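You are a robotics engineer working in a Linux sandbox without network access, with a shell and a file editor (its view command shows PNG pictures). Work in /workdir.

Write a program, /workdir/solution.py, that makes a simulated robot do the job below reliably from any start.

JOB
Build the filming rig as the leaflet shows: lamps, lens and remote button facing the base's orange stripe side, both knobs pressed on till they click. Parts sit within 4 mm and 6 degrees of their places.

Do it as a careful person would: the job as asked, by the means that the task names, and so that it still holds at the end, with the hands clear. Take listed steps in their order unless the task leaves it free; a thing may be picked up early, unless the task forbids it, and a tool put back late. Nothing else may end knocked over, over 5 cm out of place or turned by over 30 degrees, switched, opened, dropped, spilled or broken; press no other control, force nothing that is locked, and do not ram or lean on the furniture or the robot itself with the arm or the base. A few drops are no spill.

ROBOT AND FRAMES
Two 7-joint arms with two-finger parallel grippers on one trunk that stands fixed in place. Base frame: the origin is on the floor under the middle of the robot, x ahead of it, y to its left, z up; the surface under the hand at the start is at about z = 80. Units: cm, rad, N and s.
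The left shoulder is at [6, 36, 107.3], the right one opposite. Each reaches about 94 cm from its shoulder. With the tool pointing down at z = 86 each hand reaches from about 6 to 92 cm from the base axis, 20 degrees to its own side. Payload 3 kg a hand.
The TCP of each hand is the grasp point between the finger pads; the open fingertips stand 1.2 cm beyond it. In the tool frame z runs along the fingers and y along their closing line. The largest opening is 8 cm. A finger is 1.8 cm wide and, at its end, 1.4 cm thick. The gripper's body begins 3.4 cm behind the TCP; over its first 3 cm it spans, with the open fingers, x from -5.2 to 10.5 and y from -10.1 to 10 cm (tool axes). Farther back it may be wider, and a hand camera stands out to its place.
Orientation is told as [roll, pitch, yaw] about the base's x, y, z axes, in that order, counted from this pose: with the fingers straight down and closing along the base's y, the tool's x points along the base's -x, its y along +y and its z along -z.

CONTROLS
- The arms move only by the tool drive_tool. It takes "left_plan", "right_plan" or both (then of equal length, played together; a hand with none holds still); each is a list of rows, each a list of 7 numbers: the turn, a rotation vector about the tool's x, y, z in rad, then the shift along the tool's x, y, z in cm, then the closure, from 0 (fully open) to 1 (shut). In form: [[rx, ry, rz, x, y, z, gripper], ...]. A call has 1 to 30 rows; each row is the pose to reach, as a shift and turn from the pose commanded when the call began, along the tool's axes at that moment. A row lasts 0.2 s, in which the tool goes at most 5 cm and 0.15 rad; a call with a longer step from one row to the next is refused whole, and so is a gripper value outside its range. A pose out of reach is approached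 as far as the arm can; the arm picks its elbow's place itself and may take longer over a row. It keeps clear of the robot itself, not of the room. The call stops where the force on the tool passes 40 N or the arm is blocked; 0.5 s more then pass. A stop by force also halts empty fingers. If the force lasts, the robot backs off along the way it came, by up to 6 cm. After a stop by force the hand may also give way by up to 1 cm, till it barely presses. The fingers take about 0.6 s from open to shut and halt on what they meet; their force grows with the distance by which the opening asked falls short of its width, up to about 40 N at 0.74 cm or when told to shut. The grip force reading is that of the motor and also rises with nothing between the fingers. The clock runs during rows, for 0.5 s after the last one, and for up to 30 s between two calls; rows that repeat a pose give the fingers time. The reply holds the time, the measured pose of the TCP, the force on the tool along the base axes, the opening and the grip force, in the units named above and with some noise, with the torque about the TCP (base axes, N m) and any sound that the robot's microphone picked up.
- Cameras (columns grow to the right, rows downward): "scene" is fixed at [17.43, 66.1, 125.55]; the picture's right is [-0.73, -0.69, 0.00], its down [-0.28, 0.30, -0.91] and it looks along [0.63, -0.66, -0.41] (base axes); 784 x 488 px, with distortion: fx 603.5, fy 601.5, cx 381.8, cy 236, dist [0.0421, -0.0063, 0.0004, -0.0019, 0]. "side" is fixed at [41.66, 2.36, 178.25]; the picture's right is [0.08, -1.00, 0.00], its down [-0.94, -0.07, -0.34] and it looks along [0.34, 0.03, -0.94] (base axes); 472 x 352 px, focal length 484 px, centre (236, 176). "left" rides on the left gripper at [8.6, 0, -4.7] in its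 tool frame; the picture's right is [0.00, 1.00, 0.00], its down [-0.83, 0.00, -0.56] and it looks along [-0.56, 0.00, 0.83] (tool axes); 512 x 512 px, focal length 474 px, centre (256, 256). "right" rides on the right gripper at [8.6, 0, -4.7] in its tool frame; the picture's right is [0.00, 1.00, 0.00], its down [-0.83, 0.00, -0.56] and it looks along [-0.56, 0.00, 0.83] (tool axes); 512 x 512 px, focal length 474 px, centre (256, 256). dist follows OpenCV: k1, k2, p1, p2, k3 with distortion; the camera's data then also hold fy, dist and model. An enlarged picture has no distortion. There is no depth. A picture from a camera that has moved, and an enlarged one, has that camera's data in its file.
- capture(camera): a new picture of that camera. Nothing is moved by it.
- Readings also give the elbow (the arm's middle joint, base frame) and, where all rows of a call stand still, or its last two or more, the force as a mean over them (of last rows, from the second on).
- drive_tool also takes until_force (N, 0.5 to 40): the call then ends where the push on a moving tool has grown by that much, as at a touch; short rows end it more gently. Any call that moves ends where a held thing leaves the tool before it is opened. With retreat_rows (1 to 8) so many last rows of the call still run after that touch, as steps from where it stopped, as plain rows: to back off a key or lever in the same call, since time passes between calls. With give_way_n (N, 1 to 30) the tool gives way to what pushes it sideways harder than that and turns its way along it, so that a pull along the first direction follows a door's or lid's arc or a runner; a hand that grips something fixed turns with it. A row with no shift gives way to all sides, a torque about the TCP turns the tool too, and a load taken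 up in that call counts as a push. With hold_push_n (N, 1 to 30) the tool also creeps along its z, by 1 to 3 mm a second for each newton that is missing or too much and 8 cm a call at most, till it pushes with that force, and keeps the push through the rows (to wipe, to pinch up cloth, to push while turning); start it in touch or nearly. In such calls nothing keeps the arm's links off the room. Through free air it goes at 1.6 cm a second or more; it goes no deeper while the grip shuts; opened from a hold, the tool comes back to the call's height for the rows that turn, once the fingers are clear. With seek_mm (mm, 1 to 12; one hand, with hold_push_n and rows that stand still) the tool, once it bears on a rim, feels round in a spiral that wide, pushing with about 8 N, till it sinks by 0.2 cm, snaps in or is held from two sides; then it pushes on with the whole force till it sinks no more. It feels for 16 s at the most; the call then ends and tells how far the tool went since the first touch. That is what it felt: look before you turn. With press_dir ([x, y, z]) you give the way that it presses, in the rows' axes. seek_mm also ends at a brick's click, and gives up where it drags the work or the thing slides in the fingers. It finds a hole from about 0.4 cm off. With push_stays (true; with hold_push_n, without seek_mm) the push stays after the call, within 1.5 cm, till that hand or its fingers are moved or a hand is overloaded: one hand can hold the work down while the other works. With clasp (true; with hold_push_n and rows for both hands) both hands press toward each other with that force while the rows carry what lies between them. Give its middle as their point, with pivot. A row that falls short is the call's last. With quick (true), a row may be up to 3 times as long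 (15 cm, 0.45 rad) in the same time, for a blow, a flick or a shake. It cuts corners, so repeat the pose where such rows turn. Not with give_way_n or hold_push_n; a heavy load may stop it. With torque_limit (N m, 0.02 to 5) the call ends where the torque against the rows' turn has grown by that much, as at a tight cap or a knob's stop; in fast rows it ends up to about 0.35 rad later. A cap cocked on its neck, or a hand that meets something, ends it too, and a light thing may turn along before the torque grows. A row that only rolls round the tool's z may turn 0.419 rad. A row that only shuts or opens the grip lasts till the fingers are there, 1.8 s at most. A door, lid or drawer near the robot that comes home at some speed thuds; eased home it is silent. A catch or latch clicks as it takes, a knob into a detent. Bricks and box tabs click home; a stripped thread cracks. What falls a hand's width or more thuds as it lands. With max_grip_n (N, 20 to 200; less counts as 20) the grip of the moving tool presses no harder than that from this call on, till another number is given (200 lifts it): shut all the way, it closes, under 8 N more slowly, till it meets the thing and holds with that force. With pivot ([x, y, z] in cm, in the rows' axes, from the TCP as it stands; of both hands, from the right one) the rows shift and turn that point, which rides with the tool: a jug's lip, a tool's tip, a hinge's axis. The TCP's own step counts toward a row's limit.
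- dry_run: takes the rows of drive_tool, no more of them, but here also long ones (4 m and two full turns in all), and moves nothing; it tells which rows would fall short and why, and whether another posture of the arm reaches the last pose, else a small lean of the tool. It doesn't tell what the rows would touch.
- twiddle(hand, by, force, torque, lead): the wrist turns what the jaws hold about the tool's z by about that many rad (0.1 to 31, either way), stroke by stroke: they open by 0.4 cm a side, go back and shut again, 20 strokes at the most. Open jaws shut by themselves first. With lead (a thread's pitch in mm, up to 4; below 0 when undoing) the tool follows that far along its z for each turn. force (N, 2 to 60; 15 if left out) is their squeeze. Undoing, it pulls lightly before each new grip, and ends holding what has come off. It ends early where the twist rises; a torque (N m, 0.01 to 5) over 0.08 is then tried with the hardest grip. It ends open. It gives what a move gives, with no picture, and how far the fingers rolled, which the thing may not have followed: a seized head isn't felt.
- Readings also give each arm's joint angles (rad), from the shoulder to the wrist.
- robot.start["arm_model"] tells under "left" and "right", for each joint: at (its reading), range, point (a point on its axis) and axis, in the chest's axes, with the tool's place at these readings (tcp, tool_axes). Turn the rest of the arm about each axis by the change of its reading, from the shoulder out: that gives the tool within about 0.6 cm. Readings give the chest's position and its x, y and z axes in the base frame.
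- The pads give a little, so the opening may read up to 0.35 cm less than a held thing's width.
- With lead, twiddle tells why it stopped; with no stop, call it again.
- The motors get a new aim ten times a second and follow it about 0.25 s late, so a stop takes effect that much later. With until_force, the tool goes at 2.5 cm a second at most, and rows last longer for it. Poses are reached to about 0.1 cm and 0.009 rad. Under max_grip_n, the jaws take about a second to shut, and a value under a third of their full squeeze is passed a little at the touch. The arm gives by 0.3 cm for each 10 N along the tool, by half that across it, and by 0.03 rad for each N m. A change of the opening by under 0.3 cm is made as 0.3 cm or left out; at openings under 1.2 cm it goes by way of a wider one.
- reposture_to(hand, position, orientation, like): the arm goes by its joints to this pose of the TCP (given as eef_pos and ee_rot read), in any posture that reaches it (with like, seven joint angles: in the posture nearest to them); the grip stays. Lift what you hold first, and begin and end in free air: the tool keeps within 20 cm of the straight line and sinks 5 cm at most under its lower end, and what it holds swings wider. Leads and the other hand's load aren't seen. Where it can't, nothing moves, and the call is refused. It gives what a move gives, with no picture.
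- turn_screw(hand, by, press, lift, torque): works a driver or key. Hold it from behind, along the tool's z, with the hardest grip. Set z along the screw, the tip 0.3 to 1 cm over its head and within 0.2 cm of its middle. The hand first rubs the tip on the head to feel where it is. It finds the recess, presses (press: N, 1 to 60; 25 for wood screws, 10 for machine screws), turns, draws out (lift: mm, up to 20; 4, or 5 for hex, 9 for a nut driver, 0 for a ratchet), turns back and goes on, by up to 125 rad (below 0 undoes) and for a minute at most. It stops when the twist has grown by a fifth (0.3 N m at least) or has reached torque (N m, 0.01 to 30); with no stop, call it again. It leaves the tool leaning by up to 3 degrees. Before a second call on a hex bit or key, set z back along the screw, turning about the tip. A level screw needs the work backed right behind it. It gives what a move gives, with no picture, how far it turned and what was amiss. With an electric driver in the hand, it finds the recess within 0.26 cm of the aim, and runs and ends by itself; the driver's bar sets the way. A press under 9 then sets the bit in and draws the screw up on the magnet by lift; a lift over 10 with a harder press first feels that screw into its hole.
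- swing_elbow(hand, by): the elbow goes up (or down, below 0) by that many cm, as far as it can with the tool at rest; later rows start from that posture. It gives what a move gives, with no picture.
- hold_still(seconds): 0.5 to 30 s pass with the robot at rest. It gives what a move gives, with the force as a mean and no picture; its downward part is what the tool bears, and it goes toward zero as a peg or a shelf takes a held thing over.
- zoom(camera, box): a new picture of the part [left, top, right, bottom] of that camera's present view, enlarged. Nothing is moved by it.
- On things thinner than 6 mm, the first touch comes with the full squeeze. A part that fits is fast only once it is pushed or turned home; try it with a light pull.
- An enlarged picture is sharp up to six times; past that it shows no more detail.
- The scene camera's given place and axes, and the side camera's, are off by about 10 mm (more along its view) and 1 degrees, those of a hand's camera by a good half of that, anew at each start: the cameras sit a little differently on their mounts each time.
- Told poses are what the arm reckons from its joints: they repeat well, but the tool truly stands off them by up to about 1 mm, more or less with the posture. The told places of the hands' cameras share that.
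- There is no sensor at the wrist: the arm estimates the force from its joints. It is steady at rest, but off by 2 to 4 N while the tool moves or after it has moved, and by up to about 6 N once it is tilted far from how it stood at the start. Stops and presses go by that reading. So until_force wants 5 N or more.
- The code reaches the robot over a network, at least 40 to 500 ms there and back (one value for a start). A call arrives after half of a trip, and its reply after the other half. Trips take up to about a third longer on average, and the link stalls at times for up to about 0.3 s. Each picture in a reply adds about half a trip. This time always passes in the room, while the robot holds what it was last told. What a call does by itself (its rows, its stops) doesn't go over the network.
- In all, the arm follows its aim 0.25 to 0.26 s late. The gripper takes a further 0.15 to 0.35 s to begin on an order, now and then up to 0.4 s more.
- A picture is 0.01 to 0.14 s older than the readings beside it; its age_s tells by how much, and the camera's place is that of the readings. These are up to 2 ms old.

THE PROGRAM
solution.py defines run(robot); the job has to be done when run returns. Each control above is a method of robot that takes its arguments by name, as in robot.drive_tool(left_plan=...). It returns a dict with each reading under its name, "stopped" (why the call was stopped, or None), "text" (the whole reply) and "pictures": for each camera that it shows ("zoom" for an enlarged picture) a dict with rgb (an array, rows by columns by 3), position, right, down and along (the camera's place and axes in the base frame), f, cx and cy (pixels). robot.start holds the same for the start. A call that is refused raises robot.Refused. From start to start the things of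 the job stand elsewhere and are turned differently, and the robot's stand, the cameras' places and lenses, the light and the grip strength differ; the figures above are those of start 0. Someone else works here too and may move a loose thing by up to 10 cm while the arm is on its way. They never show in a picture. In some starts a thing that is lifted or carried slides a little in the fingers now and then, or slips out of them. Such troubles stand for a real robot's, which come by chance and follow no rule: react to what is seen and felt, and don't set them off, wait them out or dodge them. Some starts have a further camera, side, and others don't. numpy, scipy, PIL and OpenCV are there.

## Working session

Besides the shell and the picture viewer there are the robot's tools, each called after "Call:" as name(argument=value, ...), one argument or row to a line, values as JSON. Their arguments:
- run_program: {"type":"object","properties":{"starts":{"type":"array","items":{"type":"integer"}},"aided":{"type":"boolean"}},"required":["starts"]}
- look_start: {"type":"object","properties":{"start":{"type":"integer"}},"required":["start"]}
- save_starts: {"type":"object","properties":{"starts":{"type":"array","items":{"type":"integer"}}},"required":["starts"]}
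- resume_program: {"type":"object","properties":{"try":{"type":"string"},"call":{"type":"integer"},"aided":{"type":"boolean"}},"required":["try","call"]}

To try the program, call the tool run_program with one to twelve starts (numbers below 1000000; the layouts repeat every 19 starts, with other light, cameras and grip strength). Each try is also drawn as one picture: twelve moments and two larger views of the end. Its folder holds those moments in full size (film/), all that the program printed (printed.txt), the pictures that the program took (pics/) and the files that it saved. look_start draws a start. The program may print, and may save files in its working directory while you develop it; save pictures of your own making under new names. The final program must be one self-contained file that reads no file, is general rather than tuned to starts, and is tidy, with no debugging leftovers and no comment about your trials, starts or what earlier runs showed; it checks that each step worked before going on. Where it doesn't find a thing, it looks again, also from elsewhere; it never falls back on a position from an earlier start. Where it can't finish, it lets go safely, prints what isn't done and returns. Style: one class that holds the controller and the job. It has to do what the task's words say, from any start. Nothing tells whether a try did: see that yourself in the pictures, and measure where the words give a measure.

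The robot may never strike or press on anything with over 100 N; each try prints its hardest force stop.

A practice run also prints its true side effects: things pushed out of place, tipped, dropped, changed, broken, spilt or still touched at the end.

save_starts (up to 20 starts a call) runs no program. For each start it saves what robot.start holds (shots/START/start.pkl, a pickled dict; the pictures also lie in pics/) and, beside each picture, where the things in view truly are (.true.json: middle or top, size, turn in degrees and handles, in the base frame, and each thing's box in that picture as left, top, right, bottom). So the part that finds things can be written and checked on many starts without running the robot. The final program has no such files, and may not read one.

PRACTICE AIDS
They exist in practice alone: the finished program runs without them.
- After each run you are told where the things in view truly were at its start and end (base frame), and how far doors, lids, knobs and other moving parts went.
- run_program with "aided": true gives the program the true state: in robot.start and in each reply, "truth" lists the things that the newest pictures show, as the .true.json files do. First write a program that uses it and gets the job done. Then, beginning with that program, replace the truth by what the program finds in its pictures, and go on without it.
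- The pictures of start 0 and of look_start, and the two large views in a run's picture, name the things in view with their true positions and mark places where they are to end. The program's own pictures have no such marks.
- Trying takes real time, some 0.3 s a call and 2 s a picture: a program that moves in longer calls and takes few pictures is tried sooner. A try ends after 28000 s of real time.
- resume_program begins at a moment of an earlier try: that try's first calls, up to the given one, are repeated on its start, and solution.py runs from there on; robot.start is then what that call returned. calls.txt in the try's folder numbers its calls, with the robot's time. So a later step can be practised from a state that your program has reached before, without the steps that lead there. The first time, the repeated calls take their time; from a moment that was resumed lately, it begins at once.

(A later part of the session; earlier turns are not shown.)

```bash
                mat.pose, mat.cov = found.pose, found.cov + doubt((0.3, 0.3, 0.001), 0.0005)
        self.room = [mat, *surroundings(mat.pose)]

    def in_front(self, points):
        return (apply(inverse(self.mat.pose), points)[..., 0] < 21) & (points[..., 0] > 25)

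    def in_rack(self, points):
        lowered = points * [1, 1, 0] + (self.floor + 1) * Z
        return np.any([inside(rack, lowered) for rack in self.racks] + [points[..., 0] < 0], 0)

    def support(self, point):
        """The height of the mat or the table under a point."""
        return self.floor if inside(self.mat, point * [1, 1, 0] + (self.floor - 0.25) * Z) else self.floor - 0.5

    def pick_out(self, kind, pictures, least, *guesses):
        """Gives the lost parts of a kind the best places that the pictures bear out, if of the least quality.

        A guess tells how high over the mat to search, in which rests, and where.
        """
        missing = [thing for thing in self.things if thing.kind == kind and thing.lost]
        places = [place for height, rests, allowed in guesses if missing
                  for place in search(pictures, SHAPES[kind], self.floor + height, self.known(), rests, allowed)]
        for place in sorted(places, key=lambda place: -place.evidence * (1 if abs(place.pose[2, 2]) > 0.9 else 0.6)):
            middle = apply(place.pose, place.form.middle)
            disproved = sum(other == kind and norm(middle - spot) < 1.5 for other, spot in self.mirages)
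            taken = any(inside(thing, middle, 0.4 * (thing.kind == kind)) for thing in self.known(*self.racks))
            if missing and place.quality > least + 0.15 * disproved and not taken:
                part = missing.pop(0)
                part.pose, part.cov, part.lost = place.pose, place.cov, False
                self.settle(part)

    def settle(self, part):
        """Where a loose part lies about flat on the mat or the table, or stands in a rack, takes it to be exactly so."""
        if PARTS[part.kind].turns == ROUND and norm(part.pose[:2, 2]) > 0.1:
            part.pose = part.pose @ turn(Z * np.arctan2(part.pose[2, 1], part.pose[2, 0]))
        upward, middle = np.abs(part.pose[2, :3]).argmax(), apply(part.pose, part.form.middle)
        racked = PARTS[part.kind].racked and upward == 2 and self.in_rack(middle)
        miss = np.r_[self.support(middle) + 0.4 * racked + part.form.half[upward] - middle[2],
                     np.cross(part.pose[:3, upward], Z)[:2] * np.sign(part.pose[2, upward])]
        slopes = np.array([np.r_[Z, np.cross(middle - part.pose[:3, 3], Z)], np.r_[0 * X, X], np.r_[0 * X, Y]])
        spread = slopes @ part.cov @ slopes.T + np.diag([0.04, *[0.05 if racked else 0.004] * 2]) ** 2
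        if abs(miss[0]) < 0.3 + 2 * spread[0, 0] ** 0.5 and norm(miss[1:]) < 0.04 + 3 * norm(np.diag(spread)[1:] ** 0.5):
            gain = part.cov @ slopes.T @ np.linalg.inv(spread)
            part.pose, part.cov = nudge(part.pose, gain @ miss), part.cov - gain @ slopes @ part.cov

    def track(self, picture, thing, *doubts):
        """Brings a thing's pose up to date, with those of the parts that it bears, looking wider by each doubt in turn.

        False if it isn't there, None if too little of its place shows.
        """
        best = None
        for cov in doubts:
            found = observe(picture, thing.form, Record(pose=thing.pose, cov=cov), self.known(thing))
            if found and found.share > 0.15 and (not best or found.quality > max(best.quality + 0.1, 0.5)):
                best = found
            if not best or best.quality > 0.7:
                break
        if best and best.quality > 0.38:
            self.carry_along(thing, best.pose @ inverse(thing.pose))
            thing.cov = best.cov
        return best and bool(best.quality > 0.38)

    def carry_along(self, thing, motion):
        thing.pose = motion @ thing.pose
        for part in self.things:
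            if part.step and self.rig.get(part.step.parent) is thing:
                self.carry_along(part, motion)

    def track_rig(self, picture, parent):
        """Tracks the base, and then the part of the rig that is to bear another."""
        base = self.rig['base']
        seen = self.track(picture, base, doubt(0.08, 0.002), doubt((0.8, 0.8, 0.08), (0.002, 0.002, 0.06)))
        if parent is base:
            return seen
        return self.track(picture, parent, parent.cov + doubt(0.05, 0.012), doubt(0.3, 0.05))

    def track_load(self, picture, hand):
        """Measures how the part sits in the fingers, where it may have slid or swung about their closing line."""
        part, axes = hand.load, np.kron(np.eye(2), picture.tool[:3, :3])
        part.pose = picture.tool @ hand.grip
        seen = self.track(picture, part, *(
            axes @ doubt((slide, 0.04, slide), (0.015, swing, 0.015), hand.grip[:3, 3]) @ axes.T
            for slide, swing in ((0.12, 0.03), (0.6, 0.2), (0.6, 0.7))))
        hand.grip = inverse(picture.tool) @ part.pose
        return seen

    def find_again(self, part):
        """Looks for a lost part around where it was last known, then over the whole table."""
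        last, middle = apply(part.pose, part.form.middle), self.mat.pose[:3, 3]
        spots = [(last, (-40, 30))] + [(middle + [x, y, 0], (-30, 30)) for x in (0, -22) for y in (0, 28, -28)]
        spots.sort(key=lambda spot: norm(spot[0] - last))
        guesses = [(0, FLAT, self.in_front), (1.8, FLAT, self.in_front), (0, ASKEW, self.in_front)]
        pictures = []
        for point, yaws in spots:
            hand = self.hands[int(point[1] < 0)]
            pictures += [self.view(hand, np.r_[point[:2], self.floor], hand.side * yaw, 0, 40) for yaw in yaws]
            self.pick_out(part.kind, pictures[-2:], 0.5, *guesses)
            if not part.lost:
                return
        self.pick_out(part.kind, pictures, 0.36, *guesses)
        if part.lost:
            raise LookupError(f'the {part.kind} is not to be found')

    def is_seated(self, part, step):
        seat = self.rig[step.parent].pose @ step.seat
        miss = difference(nearest_alike(part.kind, part.pose, seat), seat)
        return norm(miss[:3]) < 0.55 and norm(miss[3:]) < 0.14

    def inspect(self):
        """Looks at the rig from two sides, and strikes off the steps whose parts are not in their seats."""
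        base, hand = self.rig['base'], self.working
        pictures = [self.view(hand, apply(base.pose, np.array([0, y, 8])), -10 * y, 0, 36) for y in (5, -5)]
        if not any([self.track_rig(picture, base) for picture in pictures]):
            self.carry_along(base, self.find_base(hand, pictures).pose @ inverse(base.pose))
        fitted = [self.rig[step.name] for step in STEPS if step.name in self.rig]
        sightings = [[self.track(picture, part, part.cov + doubt(0.08, 0.02), doubt((0.3, 0.3, 1), 0.08))
                      for picture in pictures] for part in fitted]
        bearers = {part.step.parent for part, seen in zip(fitted, sightings) if any(seen)}
        for part, seen in zip(fitted, sightings):
            step = part.step
            part.lost = False in seen and not any(seen) and step.name not in bearers and not step.clicks
            if part.lost or step.parent not in self.rig or not (step.clicks or self.is_seated(part, step)):
                part.step = None
                del self.rig[step.name]

    # ------------------------------------------------------------ planning

    def free_spots(self, part):
        """Spots on the mat and the table, in front of the base, with room for the part."""
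        spots = apply(self.mat.pose, np.array([[x, y, 0] for y in (0, 11, -11, 22, -22) for x in (-9.5, -20)]))
        room = boxes((*[norm(part.form.half[:2])] * 2, (0, 9)))
        spots = spots[np.argsort(clearance(shift(spots), room, self.known(part)) < 1, kind='stable')[:4]]
        return [np.r_[spot[:2], self.support(spot)] for spot in spots]

    def stations(self, part, step):
        """Where a part can be put down to be taken anew: each a joint or None, the part's poses there, and their costs."""
        form, turns = part.form, PARTS[part.kind].turns
        upright = abs(part.pose[2, 2]) > 0.8 if PARTS[part.kind].either_end else part.pose[2, 2] > 0.8
        for rest in RESTS[:1] if upright else RESTS[[0, 3] if turns > 2 else [0, 1, 3, 4]]:
            halves = np.abs(rest[:3, :3]) @ form.half
            yaws = turn(np.outer(np.arange(0, 6.28 / turns if rest[2, 2] > 0.5 else 6.28, np.pi / 4), Z))
            poses = shift(np.array(self.free_spots(part)) + halves[2] * Z)[:, None] @ yaws @ rest @ shift(-form.middle)
            poses = poses.reshape(-1, 4, 4)
            if halves[2] < 8 * halves[:2].min():
                yield None, poses[clearance(poses, form, self.known(part)) > 0.5], 1 + 0.05 * (halves[2] / halves.min()) ** 2
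        for other in STEPS:
            if PARTS[other.kind] is PARTS[step.kind] and other.kind != step.kind and other.name not in self.rig:
                yield other, (self.rig[other.parent].pose @ other.seat)[None], 2

    def rise(self, part):
        """How far a part has to be lifted to be clear of its rack or seat."""
        heights = np.arange(2.5, 7.1, 0.5)
        return heights[np.argmax(clearance(raised(part.pose, heights), part.form, self.known(part)) > 0.3)]

    def options(self, part, step):
        """The moves that bring a part toward its seat, directly or by way of a station, with their total costs."""
        alike, ways, obstacles = symmetries(part.kind), grasps(part.kind), self.known(part) + self.room
        yaws, seat, holder = alike[:PARTS[part.kind].turns], self.rig[step.parent].pose @ step.seat, self.working

        def effort(poses, copies, way, wanted, rise, lean_cost):
            wanted = np.broadcast_to(wanted, (2, len(way.poses)))
            costs = efforts(self.hands, (poses[:, None] @ copies).reshape(-1, 4, 4), way, wanted, obstacles, rise, lean_cost)
            return costs.reshape(2, len(poses), len(copies), -1)

        def putting(joint, poses, way, wanted):
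            return effort(poses, yaws, way, wanted, *((joint.depth + 1, 5) if joint else (2.5, 2)))

        def moves(joint, poses, onward):
            for way, take in takes:
                put = putting(joint, poses, way, np.isfinite(take).any(1)) + np.reshape(onward, (-1, 1, 1))
                totals = take.min(1) + put.min((1, 2))
                for h, g in np.argwhere(np.isfinite(totals)):
                    spot, yaw = divmod(put[h, ..., g].argmin(), len(yaws))
                    move = Record(hand=self.hands[h], part=part, joint=joint, width=way.width, grasp=way.poses[g],
                                  alike=alike[take[h, :, g].argmin()], place=poses[spot] @ yaws[yaw])
                    move.cost = totals[h, g] + 1.5 * sum(
                        old.hand is move.hand and old.part is part and old.joint is joint
                        and norm(difference(old.grasp, move.grasp)[3:]) < 0.2 for old in self.failed_moves)
                    yield move

        if holder.load is part:
            takes = [(Record(width=holder.span, poses=inverse(holder.grip)[None]),
                      np.array([[[0 if hand is holder else np.inf]] for hand in self.hands]))]
        else:
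            takes = [(way, effort(part.pose[None], alike, way, True, self.rise(part), 2)[:, 0] + way.costs) for way in ways]
        found = list(moves(step, seat[None], 0))
        if min((move.cost for move in found), default=9) > 3:
            fits = [putting(step, seat[None], way, True).min((1, 2)) + way.costs for way in ways]
            for joint, poses, cost in self.stations(part, step):
                if len(poses):
                    onward = [(effort(poses, alike, way, np.isfinite(fit), 2.5, 2) + fit[:, None, None]).min((0, 2, 3))
                              for way, fit in zip(ways, fits)]
                    found += moves(joint, poses, cost + np.minimum(np.min(onward, 0), 30 - 5 * poses[:, 2, 2]))
        return found

    def plan(self, step):
        """The cheapest move toward this step that the arm can follow."""
        load = self.working.load
        parts = [load] if load else [thing for thing in self.known() if thing.kind == step.kind and not thing.step]
        for move in sorted((move for part in parts for move in self.options(part, step)), key=lambda m: m.cost)[:30]:
            hand, take, put = move.hand, move.part.pose @ move.alike @ move.grasp, move.place @ move.grasp
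            over = [within_reach(hand, raised(tool, max(108 - tool[2, 3], 0))) for tool in (take, put)]
            if self.can_follow(hand, [over[0], take, over[0], over[1], put]):
                return move
        if load:
            self.set_down(self.working)
        raise RuntimeError(f'no grasp brings the {step.kind} to its place')

    # ------------------------------------------------------------ handling

    def clasp(self, hand, part, width):
        """Shuts the fingers. False if they don't meet the part's width."""
        squeeze = PARTS[part.kind].squeeze
        self.jaws(hand, width - squeeze if squeeze else 0)
        return max(width - 0.3 - (squeeze or 0), 0.1) < self.width(hand) < width + 0.25

    def take(self, move):
        """Looks closely at the part, grasps it and lifts it clear. False if it isn't where the move has it."""
        hand, part = move.hand, move.part
        part.pose = planned = part.pose @ move.alike
        hand.opening = min(move.width + 1.3, 8)
        self.travel(hand, part.pose @ move.grasp @ shift(-7 * Z))
        lever = -planned[:3, :3] @ part.form.middle
        seen = self.track(self.look(hand), part, part.cov + doubt(0.15, 0.04, lever),
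                          part.cov + doubt((1, 1, 0.2), (0.05, 0.05, 0.3), lever))
        if seen is False:
            part.lost = True
            self.mirages.append((part.kind, apply(part.pose, part.form.middle)))
            return False
        self.settle(part)
        part.pose = nearest_alike(part.kind, part.pose, planned)
        goal, rise = part.pose @ move.grasp, self.rise(part)
        if norm(difference(goal, planned @ move.grasp) * [1, 1, 1, 5, 5, 5]) > 1:
            return False
        self.glide(hand, within_reach(hand, goal @ shift(-2.5 * Z), 0.3), pace=2.5)
        if not self.feel(hand, goal, 10, 0.5) and norm(difference(hand.aim, goal)[:3]) > 0.4:
            raise RuntimeError(f'the fingers do not get round the {part.kind}')
        if not self.clasp(hand, part, move.width):
            self.let_go(hand, move.width)
            raise RuntimeError(f'the fingers missed the {part.kind}')
        hand.load, hand.grip, hand.span = part, inverse(move.grasp), move.width
        upward = part.pose[:3, 2] if part.pose[2, 2] > 0.99 else Z
        self.glide(hand, shift(rise * upward) @ hand.aim, pace=1.3)
        return True

    def let_go(self, hand, width):
        hand.load = None
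        self.jaws(hand, width + 1.2)
        self.glide(hand, *within_reach(hand, hand.aim @ shift([-3 * Z, -7 * Z]), 0.3), pace=2.3, settle=2)

    def stand(self, hand, place):
        """Puts the part that the hand holds down on the mat or the table."""
        part = hand.load
        self.travel(hand, raised(place, 3) @ inverse(hand.grip))
        if self.track_load(self.look(hand), hand) is not False:
            self.glide(hand, raised(place, 1.5) @ inverse(hand.grip), pace=2)
        self.feel(hand, raised(place, -0.6) @ inverse(hand.grip), 6)
        self.let_go(hand, hand.span)
        part.cov = doubt(0.15, 0.03)
        part.lost = self.track(self.look(hand), part, part.cov, doubt(0.6, 0.2)) is False
        self.settle(part)

    def set_down(self, hand):
        """Puts the part down on a free spot, turned as it is."""
        part = hand.load
        middle = self.free_spots(part)[0] + np.abs(part.pose[2, :3]) @ part.form.half * Z
        self.stand(hand, shift(middle - apply(part.pose, part.form.middle)) @ part.pose)

    def insert(self, hand, joint, place):
        """Slides the part that the hand holds into its seat, feeling for the mouth where it meets the rim."""
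        part, parent = hand.load, self.rig[joint.parent]
        seat = inverse(parent.pose) @ place

        def tool_at(height):
            return parent.pose @ raised(seat, height) @ inverse(hand.grip)

        def height():
            return (inverse(parent.pose @ seat) @ part.pose)[2, 3]

        before = tool_at(0)
        self.travel(hand, tool_at(joint.depth + 4.5))
        picture = self.look(hand)
        if self.track_load(picture, hand) is False or self.track_rig(picture, parent) is False:
            self.set_down(hand)
            raise RuntimeError(f'the {part.kind} or the {joint.parent} is not where it was')
        if norm(difference(tool_at(0), before) * [1, 1, 1, 5, 5, 5]) > 0.8:
            return False
        for reach in (3, 4, 6):
            self.glide(hand, tool_at(joint.depth + 1), pace=2, settle=2)
            picture = self.look(hand)
            self.track_load(picture, hand)
            self.track(picture, parent, parent.cov + DRIFT)
            axis, mouth = parent.pose[:3, 2], apply(parent.pose @ seat, (joint.depth + 0.5) * Z)
            start = frame(hand.aim[:3, :3], mouth - picture.tool[:3, :3] @ hand.grip[:3, 3])
            self.drive(hand, shift(-np.outer(np.arange(0, joint.depth + 1.3, 0.25), axis)) @ start, until_force=8)
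            if height() > 0.5:
                self.drive(hand, np.array([hand.aim] * 2), hold_push_n=10, seek_mm=reach,
                           press_dir=(-axis @ hand.aim[:3, :3]).tolist())
                hand.aim = self.tool(hand)
            if height() < 0.5:
                return True
            self.glide(hand, shift((joint.depth + 1 - height()) * axis) @ hand.aim, pace=1)
        raise RuntimeError(f'the {part.kind} does not go into its seat')

    def press_knob(self, hand, axis, clicks):
        """Presses the knob that the hand holds till it clicks; failing that, presses on its top with the fingertips."""
        knob = hand.load
        if self.clicks == clicks:
            self.feel(hand, shift(-1.8 * axis) @ hand.aim, 28, 0.2)
        self.let_go(hand, hand.span)
        if self.clicks == clicks:
            self.jaws(hand, 0)
            top = frame(hand.aim[:3, :3], apply(knob.pose, 1.5 * Z) - 1.15 * hand.aim[:3, 2])
            self.glide(hand, shift(1.2 * axis) @ top, pace=2)
            self.feel(hand, shift(-2 * axis) @ top, 35, 0.2)
            self.glide(hand, shift(1.2 * axis) @ top, pace=1)
            self.let_go(hand, hand.span)
        if self.clicks == clicks:
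            raise RuntimeError('the knob does not click')

    def fit_part(self, move, step):
        """Seats the part that the hand holds, lets go of it, and looks whether it stays."""
        hand, part, joint, clicks = move.hand, move.part, move.joint, self.clicks
        parent = self.rig[joint.parent]
        if not self.insert(hand, joint, move.place):
            return
        if joint.clicks:
            self.press_knob(hand, parent.pose[:3, 2], clicks)
        else:
            self.let_go(hand, move.width)
        part.pose = nearest_alike(part.kind, part.pose, parent.pose @ joint.seat)
        part.cov = doubt((0.08, 0.08, 0.25), 0.03)
        picture = self.look(hand)
        self.track_rig(picture, parent)
        seen = self.track(picture, part, part.cov, doubt((0.3, 0.3, 1), 0.08))
        if seen is False and self.clasp(hand, part, move.width):
            hand.load = part
            raise RuntimeError(f'the {part.kind} clings to a finger')
        if joint is step:
            part.step, self.rig[step.name] = step, part
            self.failed_moves.clear()
        if seen is False or not self.is_seated(part, joint):
            raise RuntimeError(f'the {part.kind} does not seem to be in its seat')

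    def advance(self, step):
        """Makes one move toward this step."""
        for part in self.things:
            if part.lost:
                self.find_again(part)
        move = self.plan(step)
        try:
            if move.hand.load or self.take(move):
                if move.joint:
                    self.fit_part(move, step)
                else:
                    self.stand(move.hand, move.place)
        except RuntimeError:
            self.failed_moves += [move] * (not move.part.lost)
            raise

    def recover(self):
        """Backs the hand away from whatever went amiss; with free fingers, looks whether the rig has suffered."""
        hand = self.working
        away = raised(hand.aim, 2) if hand.load else hand.aim @ shift(-4 * Z)
        self.feel(hand, within_reach(hand, away), 20, 0.5)
        if not hand.load:
            self.inspect()

    def open_steps(self):
        return [step for step in STEPS if step.name not in self.rig]

    def build(self):
        self.survey()
        setbacks, shaken = 0, False
        for _ in range(90):
            try:
                if shaken:
                    self.recover()
                shaken = False
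                if self.open_steps():
                    self.advance(self.open_steps()[0])
                if not self.open_steps():
                    self.inspect()
                    if not self.open_steps():
                        return
            except (RuntimeError, self.robot.Refused) as trouble:
                setbacks, shaken = setbacks + 1, True
                print(f'Setback: {trouble}.')
                if setbacks > 15:
                    break
        raise RuntimeError('too many setbacks')

    def withdraw(self):
        """Puts down what is still held, and takes the hand clear."""
        hand = self.working
        if hand.load:
            self.set_down(hand)
        self.travel(hand, hand.home)


def run(robot):
    builder = RigBuilder(robot)
    for task in (builder.build, builder.withdraw):
        try:
            task()
        except (RuntimeError, LookupError, robot.Refused) as trouble:
            print(f'Stopped: {trouble}.')
    undone = ', '.join(step.name for step in builder.open_steps())
    print(f'Not done: {undone}.' if undone else 'The rig is built.')
E
python3 - <<'E'
p='/workdir/src/a_geometry.py'; s=open(p).read()
s=s.replace("import itertools\n","import itertools\nimport re\n"); open(p,'w').write(s)
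p='/workdir/src/d_plan.py'; s=open(p).read()
s=s.replace("    return shift(height * Z) @ pose\n","    return shift(np.multiply.outer(height, Z)) @ pose\n"); open(p,'w').write(s)
p='/workdir/src/c_vision.py'; s=open(p).read()
s=s.replace("""    return sorted(places, key=lambda place: -place.evidence * (1 if abs(place.pose[2, 2]) > 0.9 else 0.6))""","""    return sorted(places, key=lambda place: -place.evidence)"""); open(p,'w').write(s)
p='/workdir/dev/off.py'; s=open(p).read()
s=s.replace("""    p.free &= ~silhouette(p, p.tool, hand_solids(p.opening - 0.1, p.opening + 0.1)[:6])
    return p""","""    return RigBuilder.located(p)""").replace("b.floor = state['floor'];","b.floor = state['floor']; b.failed_moves = []; b.mirages = [];")
open(p,'w').write(s)
p='/workdir/dev/simplan.py'; s=open(p).read()
s=s.replace("hand_solids(m.width,m.width+1.2),b.obstacles(p))","hand_form(m.width,m.width+1.2),b.known(p)+b.room)").replace("'STATION' if m.station else ''","'' if m.joint is st else 'STATION '+(m.joint.name if m.joint else str(m.place[:3,3].round()))").replace("if not m.station: break","if m.joint is st: break")
s=s.replace("def go(b):\n    for st in STEPS:\n        for _ in range(3):\n","import time\ndef go(b,steps=STEPS):\n    for st in steps:\n        for _ in range(4):\n            t0=time.process_time()\n").replace("'->',*o[1])","'->',*o[1],f'cpu {time.process_time()-t0:.1f}')")
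open(p,'w').write(s)
E
OMP_NUM_THREADS=1 python3 dev/simplan.py 67.3,5 77.3,5 77.3,-5
```

```text
67.3,5
   microphone     l  0.6 w1.8  [0.  0.  5.9] [ 0. -0.] -30 10.6 0.92 -> [ 0. -0.] -30 16.7 2.35 cpu 0.3
   remote         r  1.1 w3  [0.  0.  4.2] [ 0. -0.] 0 24.4 1.15 -> [ 0. -0.] 0 12.1 0.3 cpu 0.2
   windshield     r  0.8 w3.4  [0.  0.  2.3] [ 0. -0.] -30 12.3 1.15 -> [ 0. -0.] 90 5.7 0.8 cpu 0.2
   right post     l  0.5 w1.58  [0.  0.  9.3] [ 0. -0.] 0 16.4 2.5 -> [ 0. -0.] 0 4.7 2.5 cpu 0.5
   short post     l  0.8 w1.58  [0.  0.  5.9] [ 0. -0.] 0 22.5 0.51 -> [ 0. -0.] -90 10.4 1.4 cpu 0.3
   left post      l  0.5 w1.58  [0.  0.  9.3] [ 0. -0.] 0 28.2 2.5 -> [ 0. -0.] 0 14.3 1.65 cpu 0.3
   cradle         l  0.9 w6.2  [0. 0. 3.] [0. 7.] 0 7.3 1.34 -> [0. 7.] 0 7.9 0.52 cpu 0.5
   camera         r  1.5 w5.38  [0.  0.  3.4] [ 0. -0.] 0 20.8 0.2 -> [ 0. -0.] 0 5.1 1.02 cpu 0.3
   right lamp     l  0.6 w5.6  [0. 0. 5.] [ 0. -0.] 0 19.4 1.85 -> [ 0. -0.] 0 4.3 2.01 cpu 0.6
   left lamp      l  0.5 w5.6  [0. 0. 5.] [ 0. -0.] 0 29.4 1.85 -> [ 0. -0.] 0 13.8 2.01 cpu 0.3
   right battery  l  3.8 w1.6 STATION [46.  5. 80.] [0.  0.  4.2] [-7.  0.] -90 3.1 2.5 -> [-5. -5.] -45 32.0 2.5 cpu 1.8
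   right battery  r  1.2 w3.8  [0.7 0.  4.3] [ 0. -0.] 45 22.3 2.5 -> [ 0. -0.] 0 7.6 0.52 cpu 1.0
   left battery   r  3.6 w3.8 STATION [57.  5. 80.] [0.35 0.   4.3 ] [ 0. -0.] 0 29.3 2.5 -> [ 0. -0.] 0 15.0 2.1 cpu 2.2
   left battery   l  1.3 w3.8  [0.7 0.  4.3] [ 0. -0.] 0 20.4 2.1 -> [ 0. -0.] 0 11.1 0.52 cpu 0.3
   orange filter  r  2.9 w0.3  [ 0.  -0.8  7.9] [15. -0.] 90 13.5 2.5 -> [15. -0.] 90 3.0 0.22 cpu 0.4
   blue filter    r  2.1 w0.3  [0.  0.  7.9] [ 0. -0.] 90 18.2 2.2 -> [ 0. -0.] 90 10.9 0.13 cpu 0.5
   right knob     l  1.5 w1.8  [0.  0.  1.7] [ 0. -0.] 0 23.0 0.55 -> [ 0. -0.] 0 3.7 0.43 cpu 1.3
   left knob      l  1.3 w1.8  [0.  0.  1.7] [ 0. -0.] 0 28.9 0.55 -> [ 0. -0.] 0 13.1 0.43 cpu 0.6
77.3,5
   microphone     l  1.3 w1.8  [0.  0.  5.9] [-3. -6.] -30 3.0 0.26 -> [-3. -6.] -30 9.9 2.5 cpu 0.2
   remote         r  1.2 w3  [0.  0.  4.2] [ 0. -0.] 0 14.9 1.15 -> [ 0. -0.] 0 3.4 0.3 cpu 0.1
   windshield     r  1.9 w3.4  [0.  0.  2.3] [15. -0.] 90 2.7 0.48 -> [  7. -13.] 30 2.7 0.47 cpu 0.1
   right post     l  1.9 w1.58  [0.  0.  9.3] [ -0. -24.] 0 26.0 2.5 -> [ -0. -24.] 0 3.1 2.5 cpu 0.4
   short post     l  1.2 w1.58  [0.  0.  5.9] [-0. -7.] 0 15.0 0.58 -> [-7.  0.] -90 2.2 1.0 cpu 0.3
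   left post      l  0.5 w1.58  [0.  0.  9.3] [ 0. -0.] 0 6.6 2.5 -> [ 0. -0.] 0 4.7 1.65 cpu 0.3
   cradle         l  3.1 w6.2  [0. 0. 3.] [ 0. -7.] -180 2.2 1.3 -> [ 0. -7.] -180 3.5 0.52 cpu 1.1
   camera         r  3.2 w5.38  [-0.3  0.   3.4] [  0. -15.] 0 16.0 0.13 -> [  0. -15.] 0 1.4 0.88 cpu 0.9
   right lamp     l  1.9 w5.6  [0. 0. 5.] [  0. -24.] 0 26.6 1.66 -> [  0. -24.] 0 2.9 2.01 cpu 1.0
   left lamp      l  0.5 w5.6  [0. 0. 5.] [ 0. -0.] 0 9.4 1.85 -> [ 0. -0.] 0 4.3 2.01 cpu 0.3
   right battery  r  5.5 w1.6 STATION [56. 16. 80.] [0.  0.  4.2] [ 0. -0.] 90 18.9 2.4 -> [ 0. -0.] 135 8.2 2.5 cpu 1.5
   right battery  r  2.9 w3.8  [0.7 0.  4.3] [ 5. -5.] 45 9.9 2.5 -> [ 0. -7.] 0 0.9 0.32 cpu 0.8
   left battery   r  4.0 w3.8 STATION [67.  5. 80.] [0.35 0.   4.3 ] [ 0. -0.] 0 19.3 2.5 -> [ 0. -0.] 0 6.9 2.1 cpu 1.5
   left battery   l  1.7 w3.8  [0.7 0.  4.3] [ 0. -7.] 0 13.8 2.1 -> [ 0. -7.] 0 4.1 0.32 cpu 0.4
   orange filter  r  8.2 w0.3 STATION blue filter [0.  0.8 7.9] [15. -0.] 90 3.7 2.5 -> [15. -0.] 90 4.3 0.22 cpu 0.8
   orange filter  l  3.5 w2.4  [0.  0.  7.5] [ -0. -24.] 0 3.9 0.48 -> [ -0. -24.] 0 13.4 0.48 cpu 1.1
   blue filter    r  2.7 w0.3  [0.  0.8 7.9] [15. -0.] 90 10.1 2.5 -> [15. -0.] 90 4.3 0.22 cpu 0.6
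   right knob     l  3.2 w1.8  [0.  0.  1.7] [  0. -24.] 0 19.9 0.36 -> [  0. -24.] 0 2.6 0.3 cpu 4.5
   left knob      l  1.4 w1.8  [0.  0.  1.7] [ 0. -0.] 0 19.0 0.55 -> [ 0. -0.] 0 3.7 0.43 cpu 0.8
77.3,-5
   microphone     l  1.8 w1.8  [0.  0.  5.9] [-3. -6.] -30 1.2 0.26 -> [-3. -6.] -30 5.9 2.5 cpu 0.3
   remote         r  1.1 w3  [0.  0.  4.2] [ 0. -0.] 0 17.2 1.15 -> [ 0. -0.] 0 7.4 0.3 cpu 0.2
   windshield     r  0.9 w3.4  [0.  0.  2.3] [-3. -6.] -30 4.8 0.88 -> [ 0. -7.] 0 5.0 0.8 cpu 0.2
   right post     r  0.9 w1.58  [0.  0.  9.3] [ 0. -7.] 0 2.5 2.5 -> [ 0. -7.] 0 7.2 2.5 cpu 1.3
   short post     l  3.7 w1.58  [0.  0.  6.6] [ -0. -15.] 0 15.2 1.5 -> [ -0. -15.] 0 1.3 0.11 cpu 1.3
   left post      l  0.7 w1.58  [0.  0.  9.3] [-0. -7.] 0 6.9 2.5 -> [-0. -7.] 0 3.9 1.7 cpu 0.3
   cradle         l  3.3 w6.2  [0. 0. 3.] [ -0. -15.] -180 4.0 1.3 -> [ -0. -15.] -180 1.3 0.49 cpu 1.3
   camera         r  1.6 w5.38  [0.  0.  3.4] [ 0. -7.] 0 13.7 0.2 -> [ 0. -7.] 0 3.4 0.94 cpu 0.3
   right lamp     l  2.2 w5.6 STATION [66. -5. 80.] [0. 0. 5.] [ 0. -0.] 0 8.4 1.85 -> [ 0. -0.] 0 7.7 2.1 cpu 1.9
   right lamp     r  0.6 w5.6  [0. 0. 5.] [ 0. -0.] 0 12.8 2.1 -> [ 0. -0.] 0 4.3 2.01 cpu 1.3
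   left lamp      l  0.7 w5.6  [0. 0. 5.] [ 0. -7.] 0 20.6 1.77 -> [ 0. -7.] 0 3.5 2.01 cpu 0.3
   right battery  r  4.3 w1.6 STATION [56. -5. 80.] [0.  0.  4.2] [ 0. -0.] 90 19.8 2.4 -> [ 0. -0.] 0 21.4 2.5 cpu 1.7
   right battery  r  1.7 w3.8  [0.7 0.  4.3] [ 0. -7.] 0 21.3 2.5 -> [ 0. -7.] 0 4.1 0.32 cpu 0.8
   left battery   l  2.9 w3.8  [0.7 0.  4.3] [-7.  0.] -90 16.7 2.5 -> [ 0. -7.] 0 0.9 0.32 cpu 0.4
   orange filter  r  5.0 w0.3  [0.  0.8 7.9] [34. -0.] 90 4.8 2.5 -> [34. -0.] 90 2.6 0.19 cpu 0.7
   blue filter    r  2.2 w0.3  [0.  0.  7.9] [ 0. -0.] 90 10.7 2.2 -> [ 0. -0.] 90 5.2 0.13 cpu 0.7
   right knob     l  3.7 w1.8 STATION [56.  6. 80.] [0.  0.  1.7] [ 0. -0.] 0 13.1 0.55 -> [ 0. -0.] -30 21.7 0.56 cpu 4.8
   right knob     r  1.4 w1.8  [0.  0.  1.7] [ 0. -0.] 30 14.8 0.56 -> [ 0. -0.] 0 3.7 0.43 cpu 3.1
   left knob      l  1.7 w1.8  [0.  0.  1.7] [ 0. -7.] 0 21.3 0.47 -> [ 0. -7.] 0 3.0 0.38 cpu 0.7
```

```bash
cd /workdir; ls; wc -l src/*.py dev/*.py; cat build.sh; cat dev/harness.py
```

```text
build.sh
dev
mont.py
pics
runs
shots
solution.py
src
start0
v
    82 src/a_geometry.py
   204 src/b_shapes.py
   290 src/c_vision.py
   184 src/d_plan.py
   625 src/e_job.py
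    45 dev/ba.py
   182 dev/core.py
    15 dev/fit1.py
    31 dev/fit2.py
    31 dev/fit3.py
    75 dev/harness.py
    36 dev/kin.py
    56 dev/lib.py
    10 dev/lm.py
    39 dev/models.py
    56 dev/off.py
    29 dev/simplan.py
     9 dev/sv.py
    33 dev/t1.py
     9 dev/t2.py
    15 dev/t3.py
    12 dev/t4.py
    26 dev/t5.py
    31 dev/t6.py
     7 dev/t7.py
    14 dev/tri.py
    23 dev/vt.py
  2169 total
#!/bin/bash
cd /workdir
cat src/[a-e]_*.py > solution.py
[ "$1" = final ] || cat dev/harness.py >> solution.py
python3 -c "import ast;ast.parse(open('solution.py').read())" && wc -l solution.py


# ================================================================ DEV HARNESS
import pickle as _pk, time as _tm, traceback as _tb
np.set_printoptions(precision=3, suppress=True, linewidth=200)
_LOG = []; _F = [None]; _B = [None]; _N = [0]
def _w(*a):
    b = _B[0]
    if _F[0]: print(f"[{b.reading.get('time_s', 0):6.1f} c{_N[0]}]", *a, file=_F[0], flush=True)
def _snapthing(t): return dict(kind=t.kind, pose=t.pose.copy(), cov=t.cov, lost=t.lost, step=t.step and t.step.name)
def _state(b):
    return dict(things=[_snapthing(t) for t in b.things], floor=b.floor, mat=b.mat and b.mat.pose,
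                hands=[{k: (v if k != 'load' else v and [t is v for t in b.things].index(True)) for k, v in vars(h).items()} for h in b.hands], working=b.working and b.working.name)
class _Spy:
    def __init__(s, r): s._r = r; s.start = r.start; s.Refused = r.Refused
    def __getattr__(s, n):
        f = getattr(s._r, n)
        def g(**k):
            _N[0] += 1
            try: r = f(**k)
            except Exception as e: _w('REFUSED', n, str(e)[:300]); raise
            if n == 'zoom':
                d = dict(r['pictures']['zoom']); d['jpg'] = cv2.imencode('.png', d.pop('rgb'))[1]
                _LOG.append(dict(data=d, cam=k['camera'], call=_N[0], state=_state(_B[0]), width=_B[0].reading[k['camera'] + '_grip_width'], fits=[], truth=r.get('truth')))
                _w('picture', len(_LOG) - 1)
            elif n == 'dry_run':
                if 'every row is in reach' not in r['text']: _w('dry', r['text'][:260].replace('\n', ' '))
            else:
                h = 'left' if 'left_plan' in k else 'right'
                o = {a: b for a, b in k.items() if not a.endswith('_plan')}
                extra = [l for l in r['text'].split('\n') if any(w in l for w in ('sound', 'heard', 'click', 'thud', 'first touch', 'short'))]
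                _w(n[:5], h[0], len(k.get(h + '_plan', [])), o or '', r[h + '_eef_pos'], 'F', r[h + '_contact_force'], 'w', r[h + '_grip_width'], (r['stopped'] or '')[:70], *extra)
            return r
        return g
def _wrap(name, after=None):
    f = getattr(RigBuilder, name)
    def g(self, *a, **k):
        t0 = _tm.process_time()
        try: r = f(self, *a, **k)
        except Exception as e:
            _w('EXC in', name, repr(e)); raise
        if after: after(self, r, _tm.process_time() - t0, *a)
        return r
    setattr(RigBuilder, name, g)
_obs = observe
def observe(picture, form, belief, others=()):
    r = _obs(picture, form, belief, others)
    kind = next((k for k, v in SHAPES.items() if v is form), 'fingers')
    if _B[0] and _B[0].mat is not None:
        d = r and difference(r.pose, belief.pose)
        _w('  obs', kind, r and f'q{r.quality:.2f} s{r.share:.2f} d{d[:3].round(2)} {np.degrees(d[3:]).round(1)} sd{np.sqrt(np.diag(r.cov))[:3].round(2)}')
        if _LOG: _LOG[-1]['fits'].append(dict(kind=kind, prior=belief.pose, cov=belief.cov, pose=r and r.pose, q=r and r.quality))
    return r
def _deg(p): return np.degrees(difference(p, np.eye(4))[3:]).round(1)
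def _after_survey(b, r, t):
    _w('survey cpu', round(t), 'floor', round(b.floor, 3), 'mat', b.mat.pose[:3, 3], 'eyes', *[difference(h.eye, h.mount) for h in b.hands])
    for t in b.things: _w('  ', t.kind, 'LOST' if t.lost else (apply(t.pose, t.form.middle).round(2), _deg(t.pose)))
def _after_plan(b, m, t, step):
    o = [(np.degrees(bearing(m.hand, p)[0][:2]).round(), round(np.degrees(bearing(m.hand, p)[1])), round(float(spare_reach(m.hand, p)), 1)) for p in (m.part.pose @ m.alike @ m.grasp, m.place @ m.grasp)]
    _w('PLAN', step.name, m.hand.name, f'cost {m.cost:.1f} w{m.width}', 'STATION' if m.station else '', m.grasp[:3, 3], *o[0], '->', *o[1], f'cpu {t:.1f}')
def _after_step(b, r, t, step):
    if step.name in b.rig:
        d = difference(inverse(b.rig[step.parent].pose) @ b.rig[step.name].pose, step.seat)
        _w('DONE', step.name, d[:3].round(2), np.degrees(d[3:]).round(1), 'abs', apply(b.rig[step.name].pose, SHAPES[step.kind].middle).round(2), _deg(b.rig[step.name].pose))
_wrap('survey', _after_survey); _wrap('plan', _after_plan); _wrap('assemble', _after_step)
for _n in ('take', 'insert', 'stand', 'find_again'): _wrap(_n, (lambda n: lambda b, r, t, *a: _w('<', n, r if isinstance(r, (bool, np.bool_)) else ''))(_n))
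def run(robot):
    _F[0] = open('trace.txt', 'w')
    b = _B[0] = RigBuilder(_Spy(robot))
    try: b.build()
    except Exception:
        _w(_tb.format_exc()); print('FAILED', _tb.format_exc()[-300:])
    finally:
        _pk.dump(dict(log=_LOG, end=_state(b)), open('log.pkl', 'wb'))
        print('time', b.reading['time_s'], 'done', len(b.rig) - 1)
```

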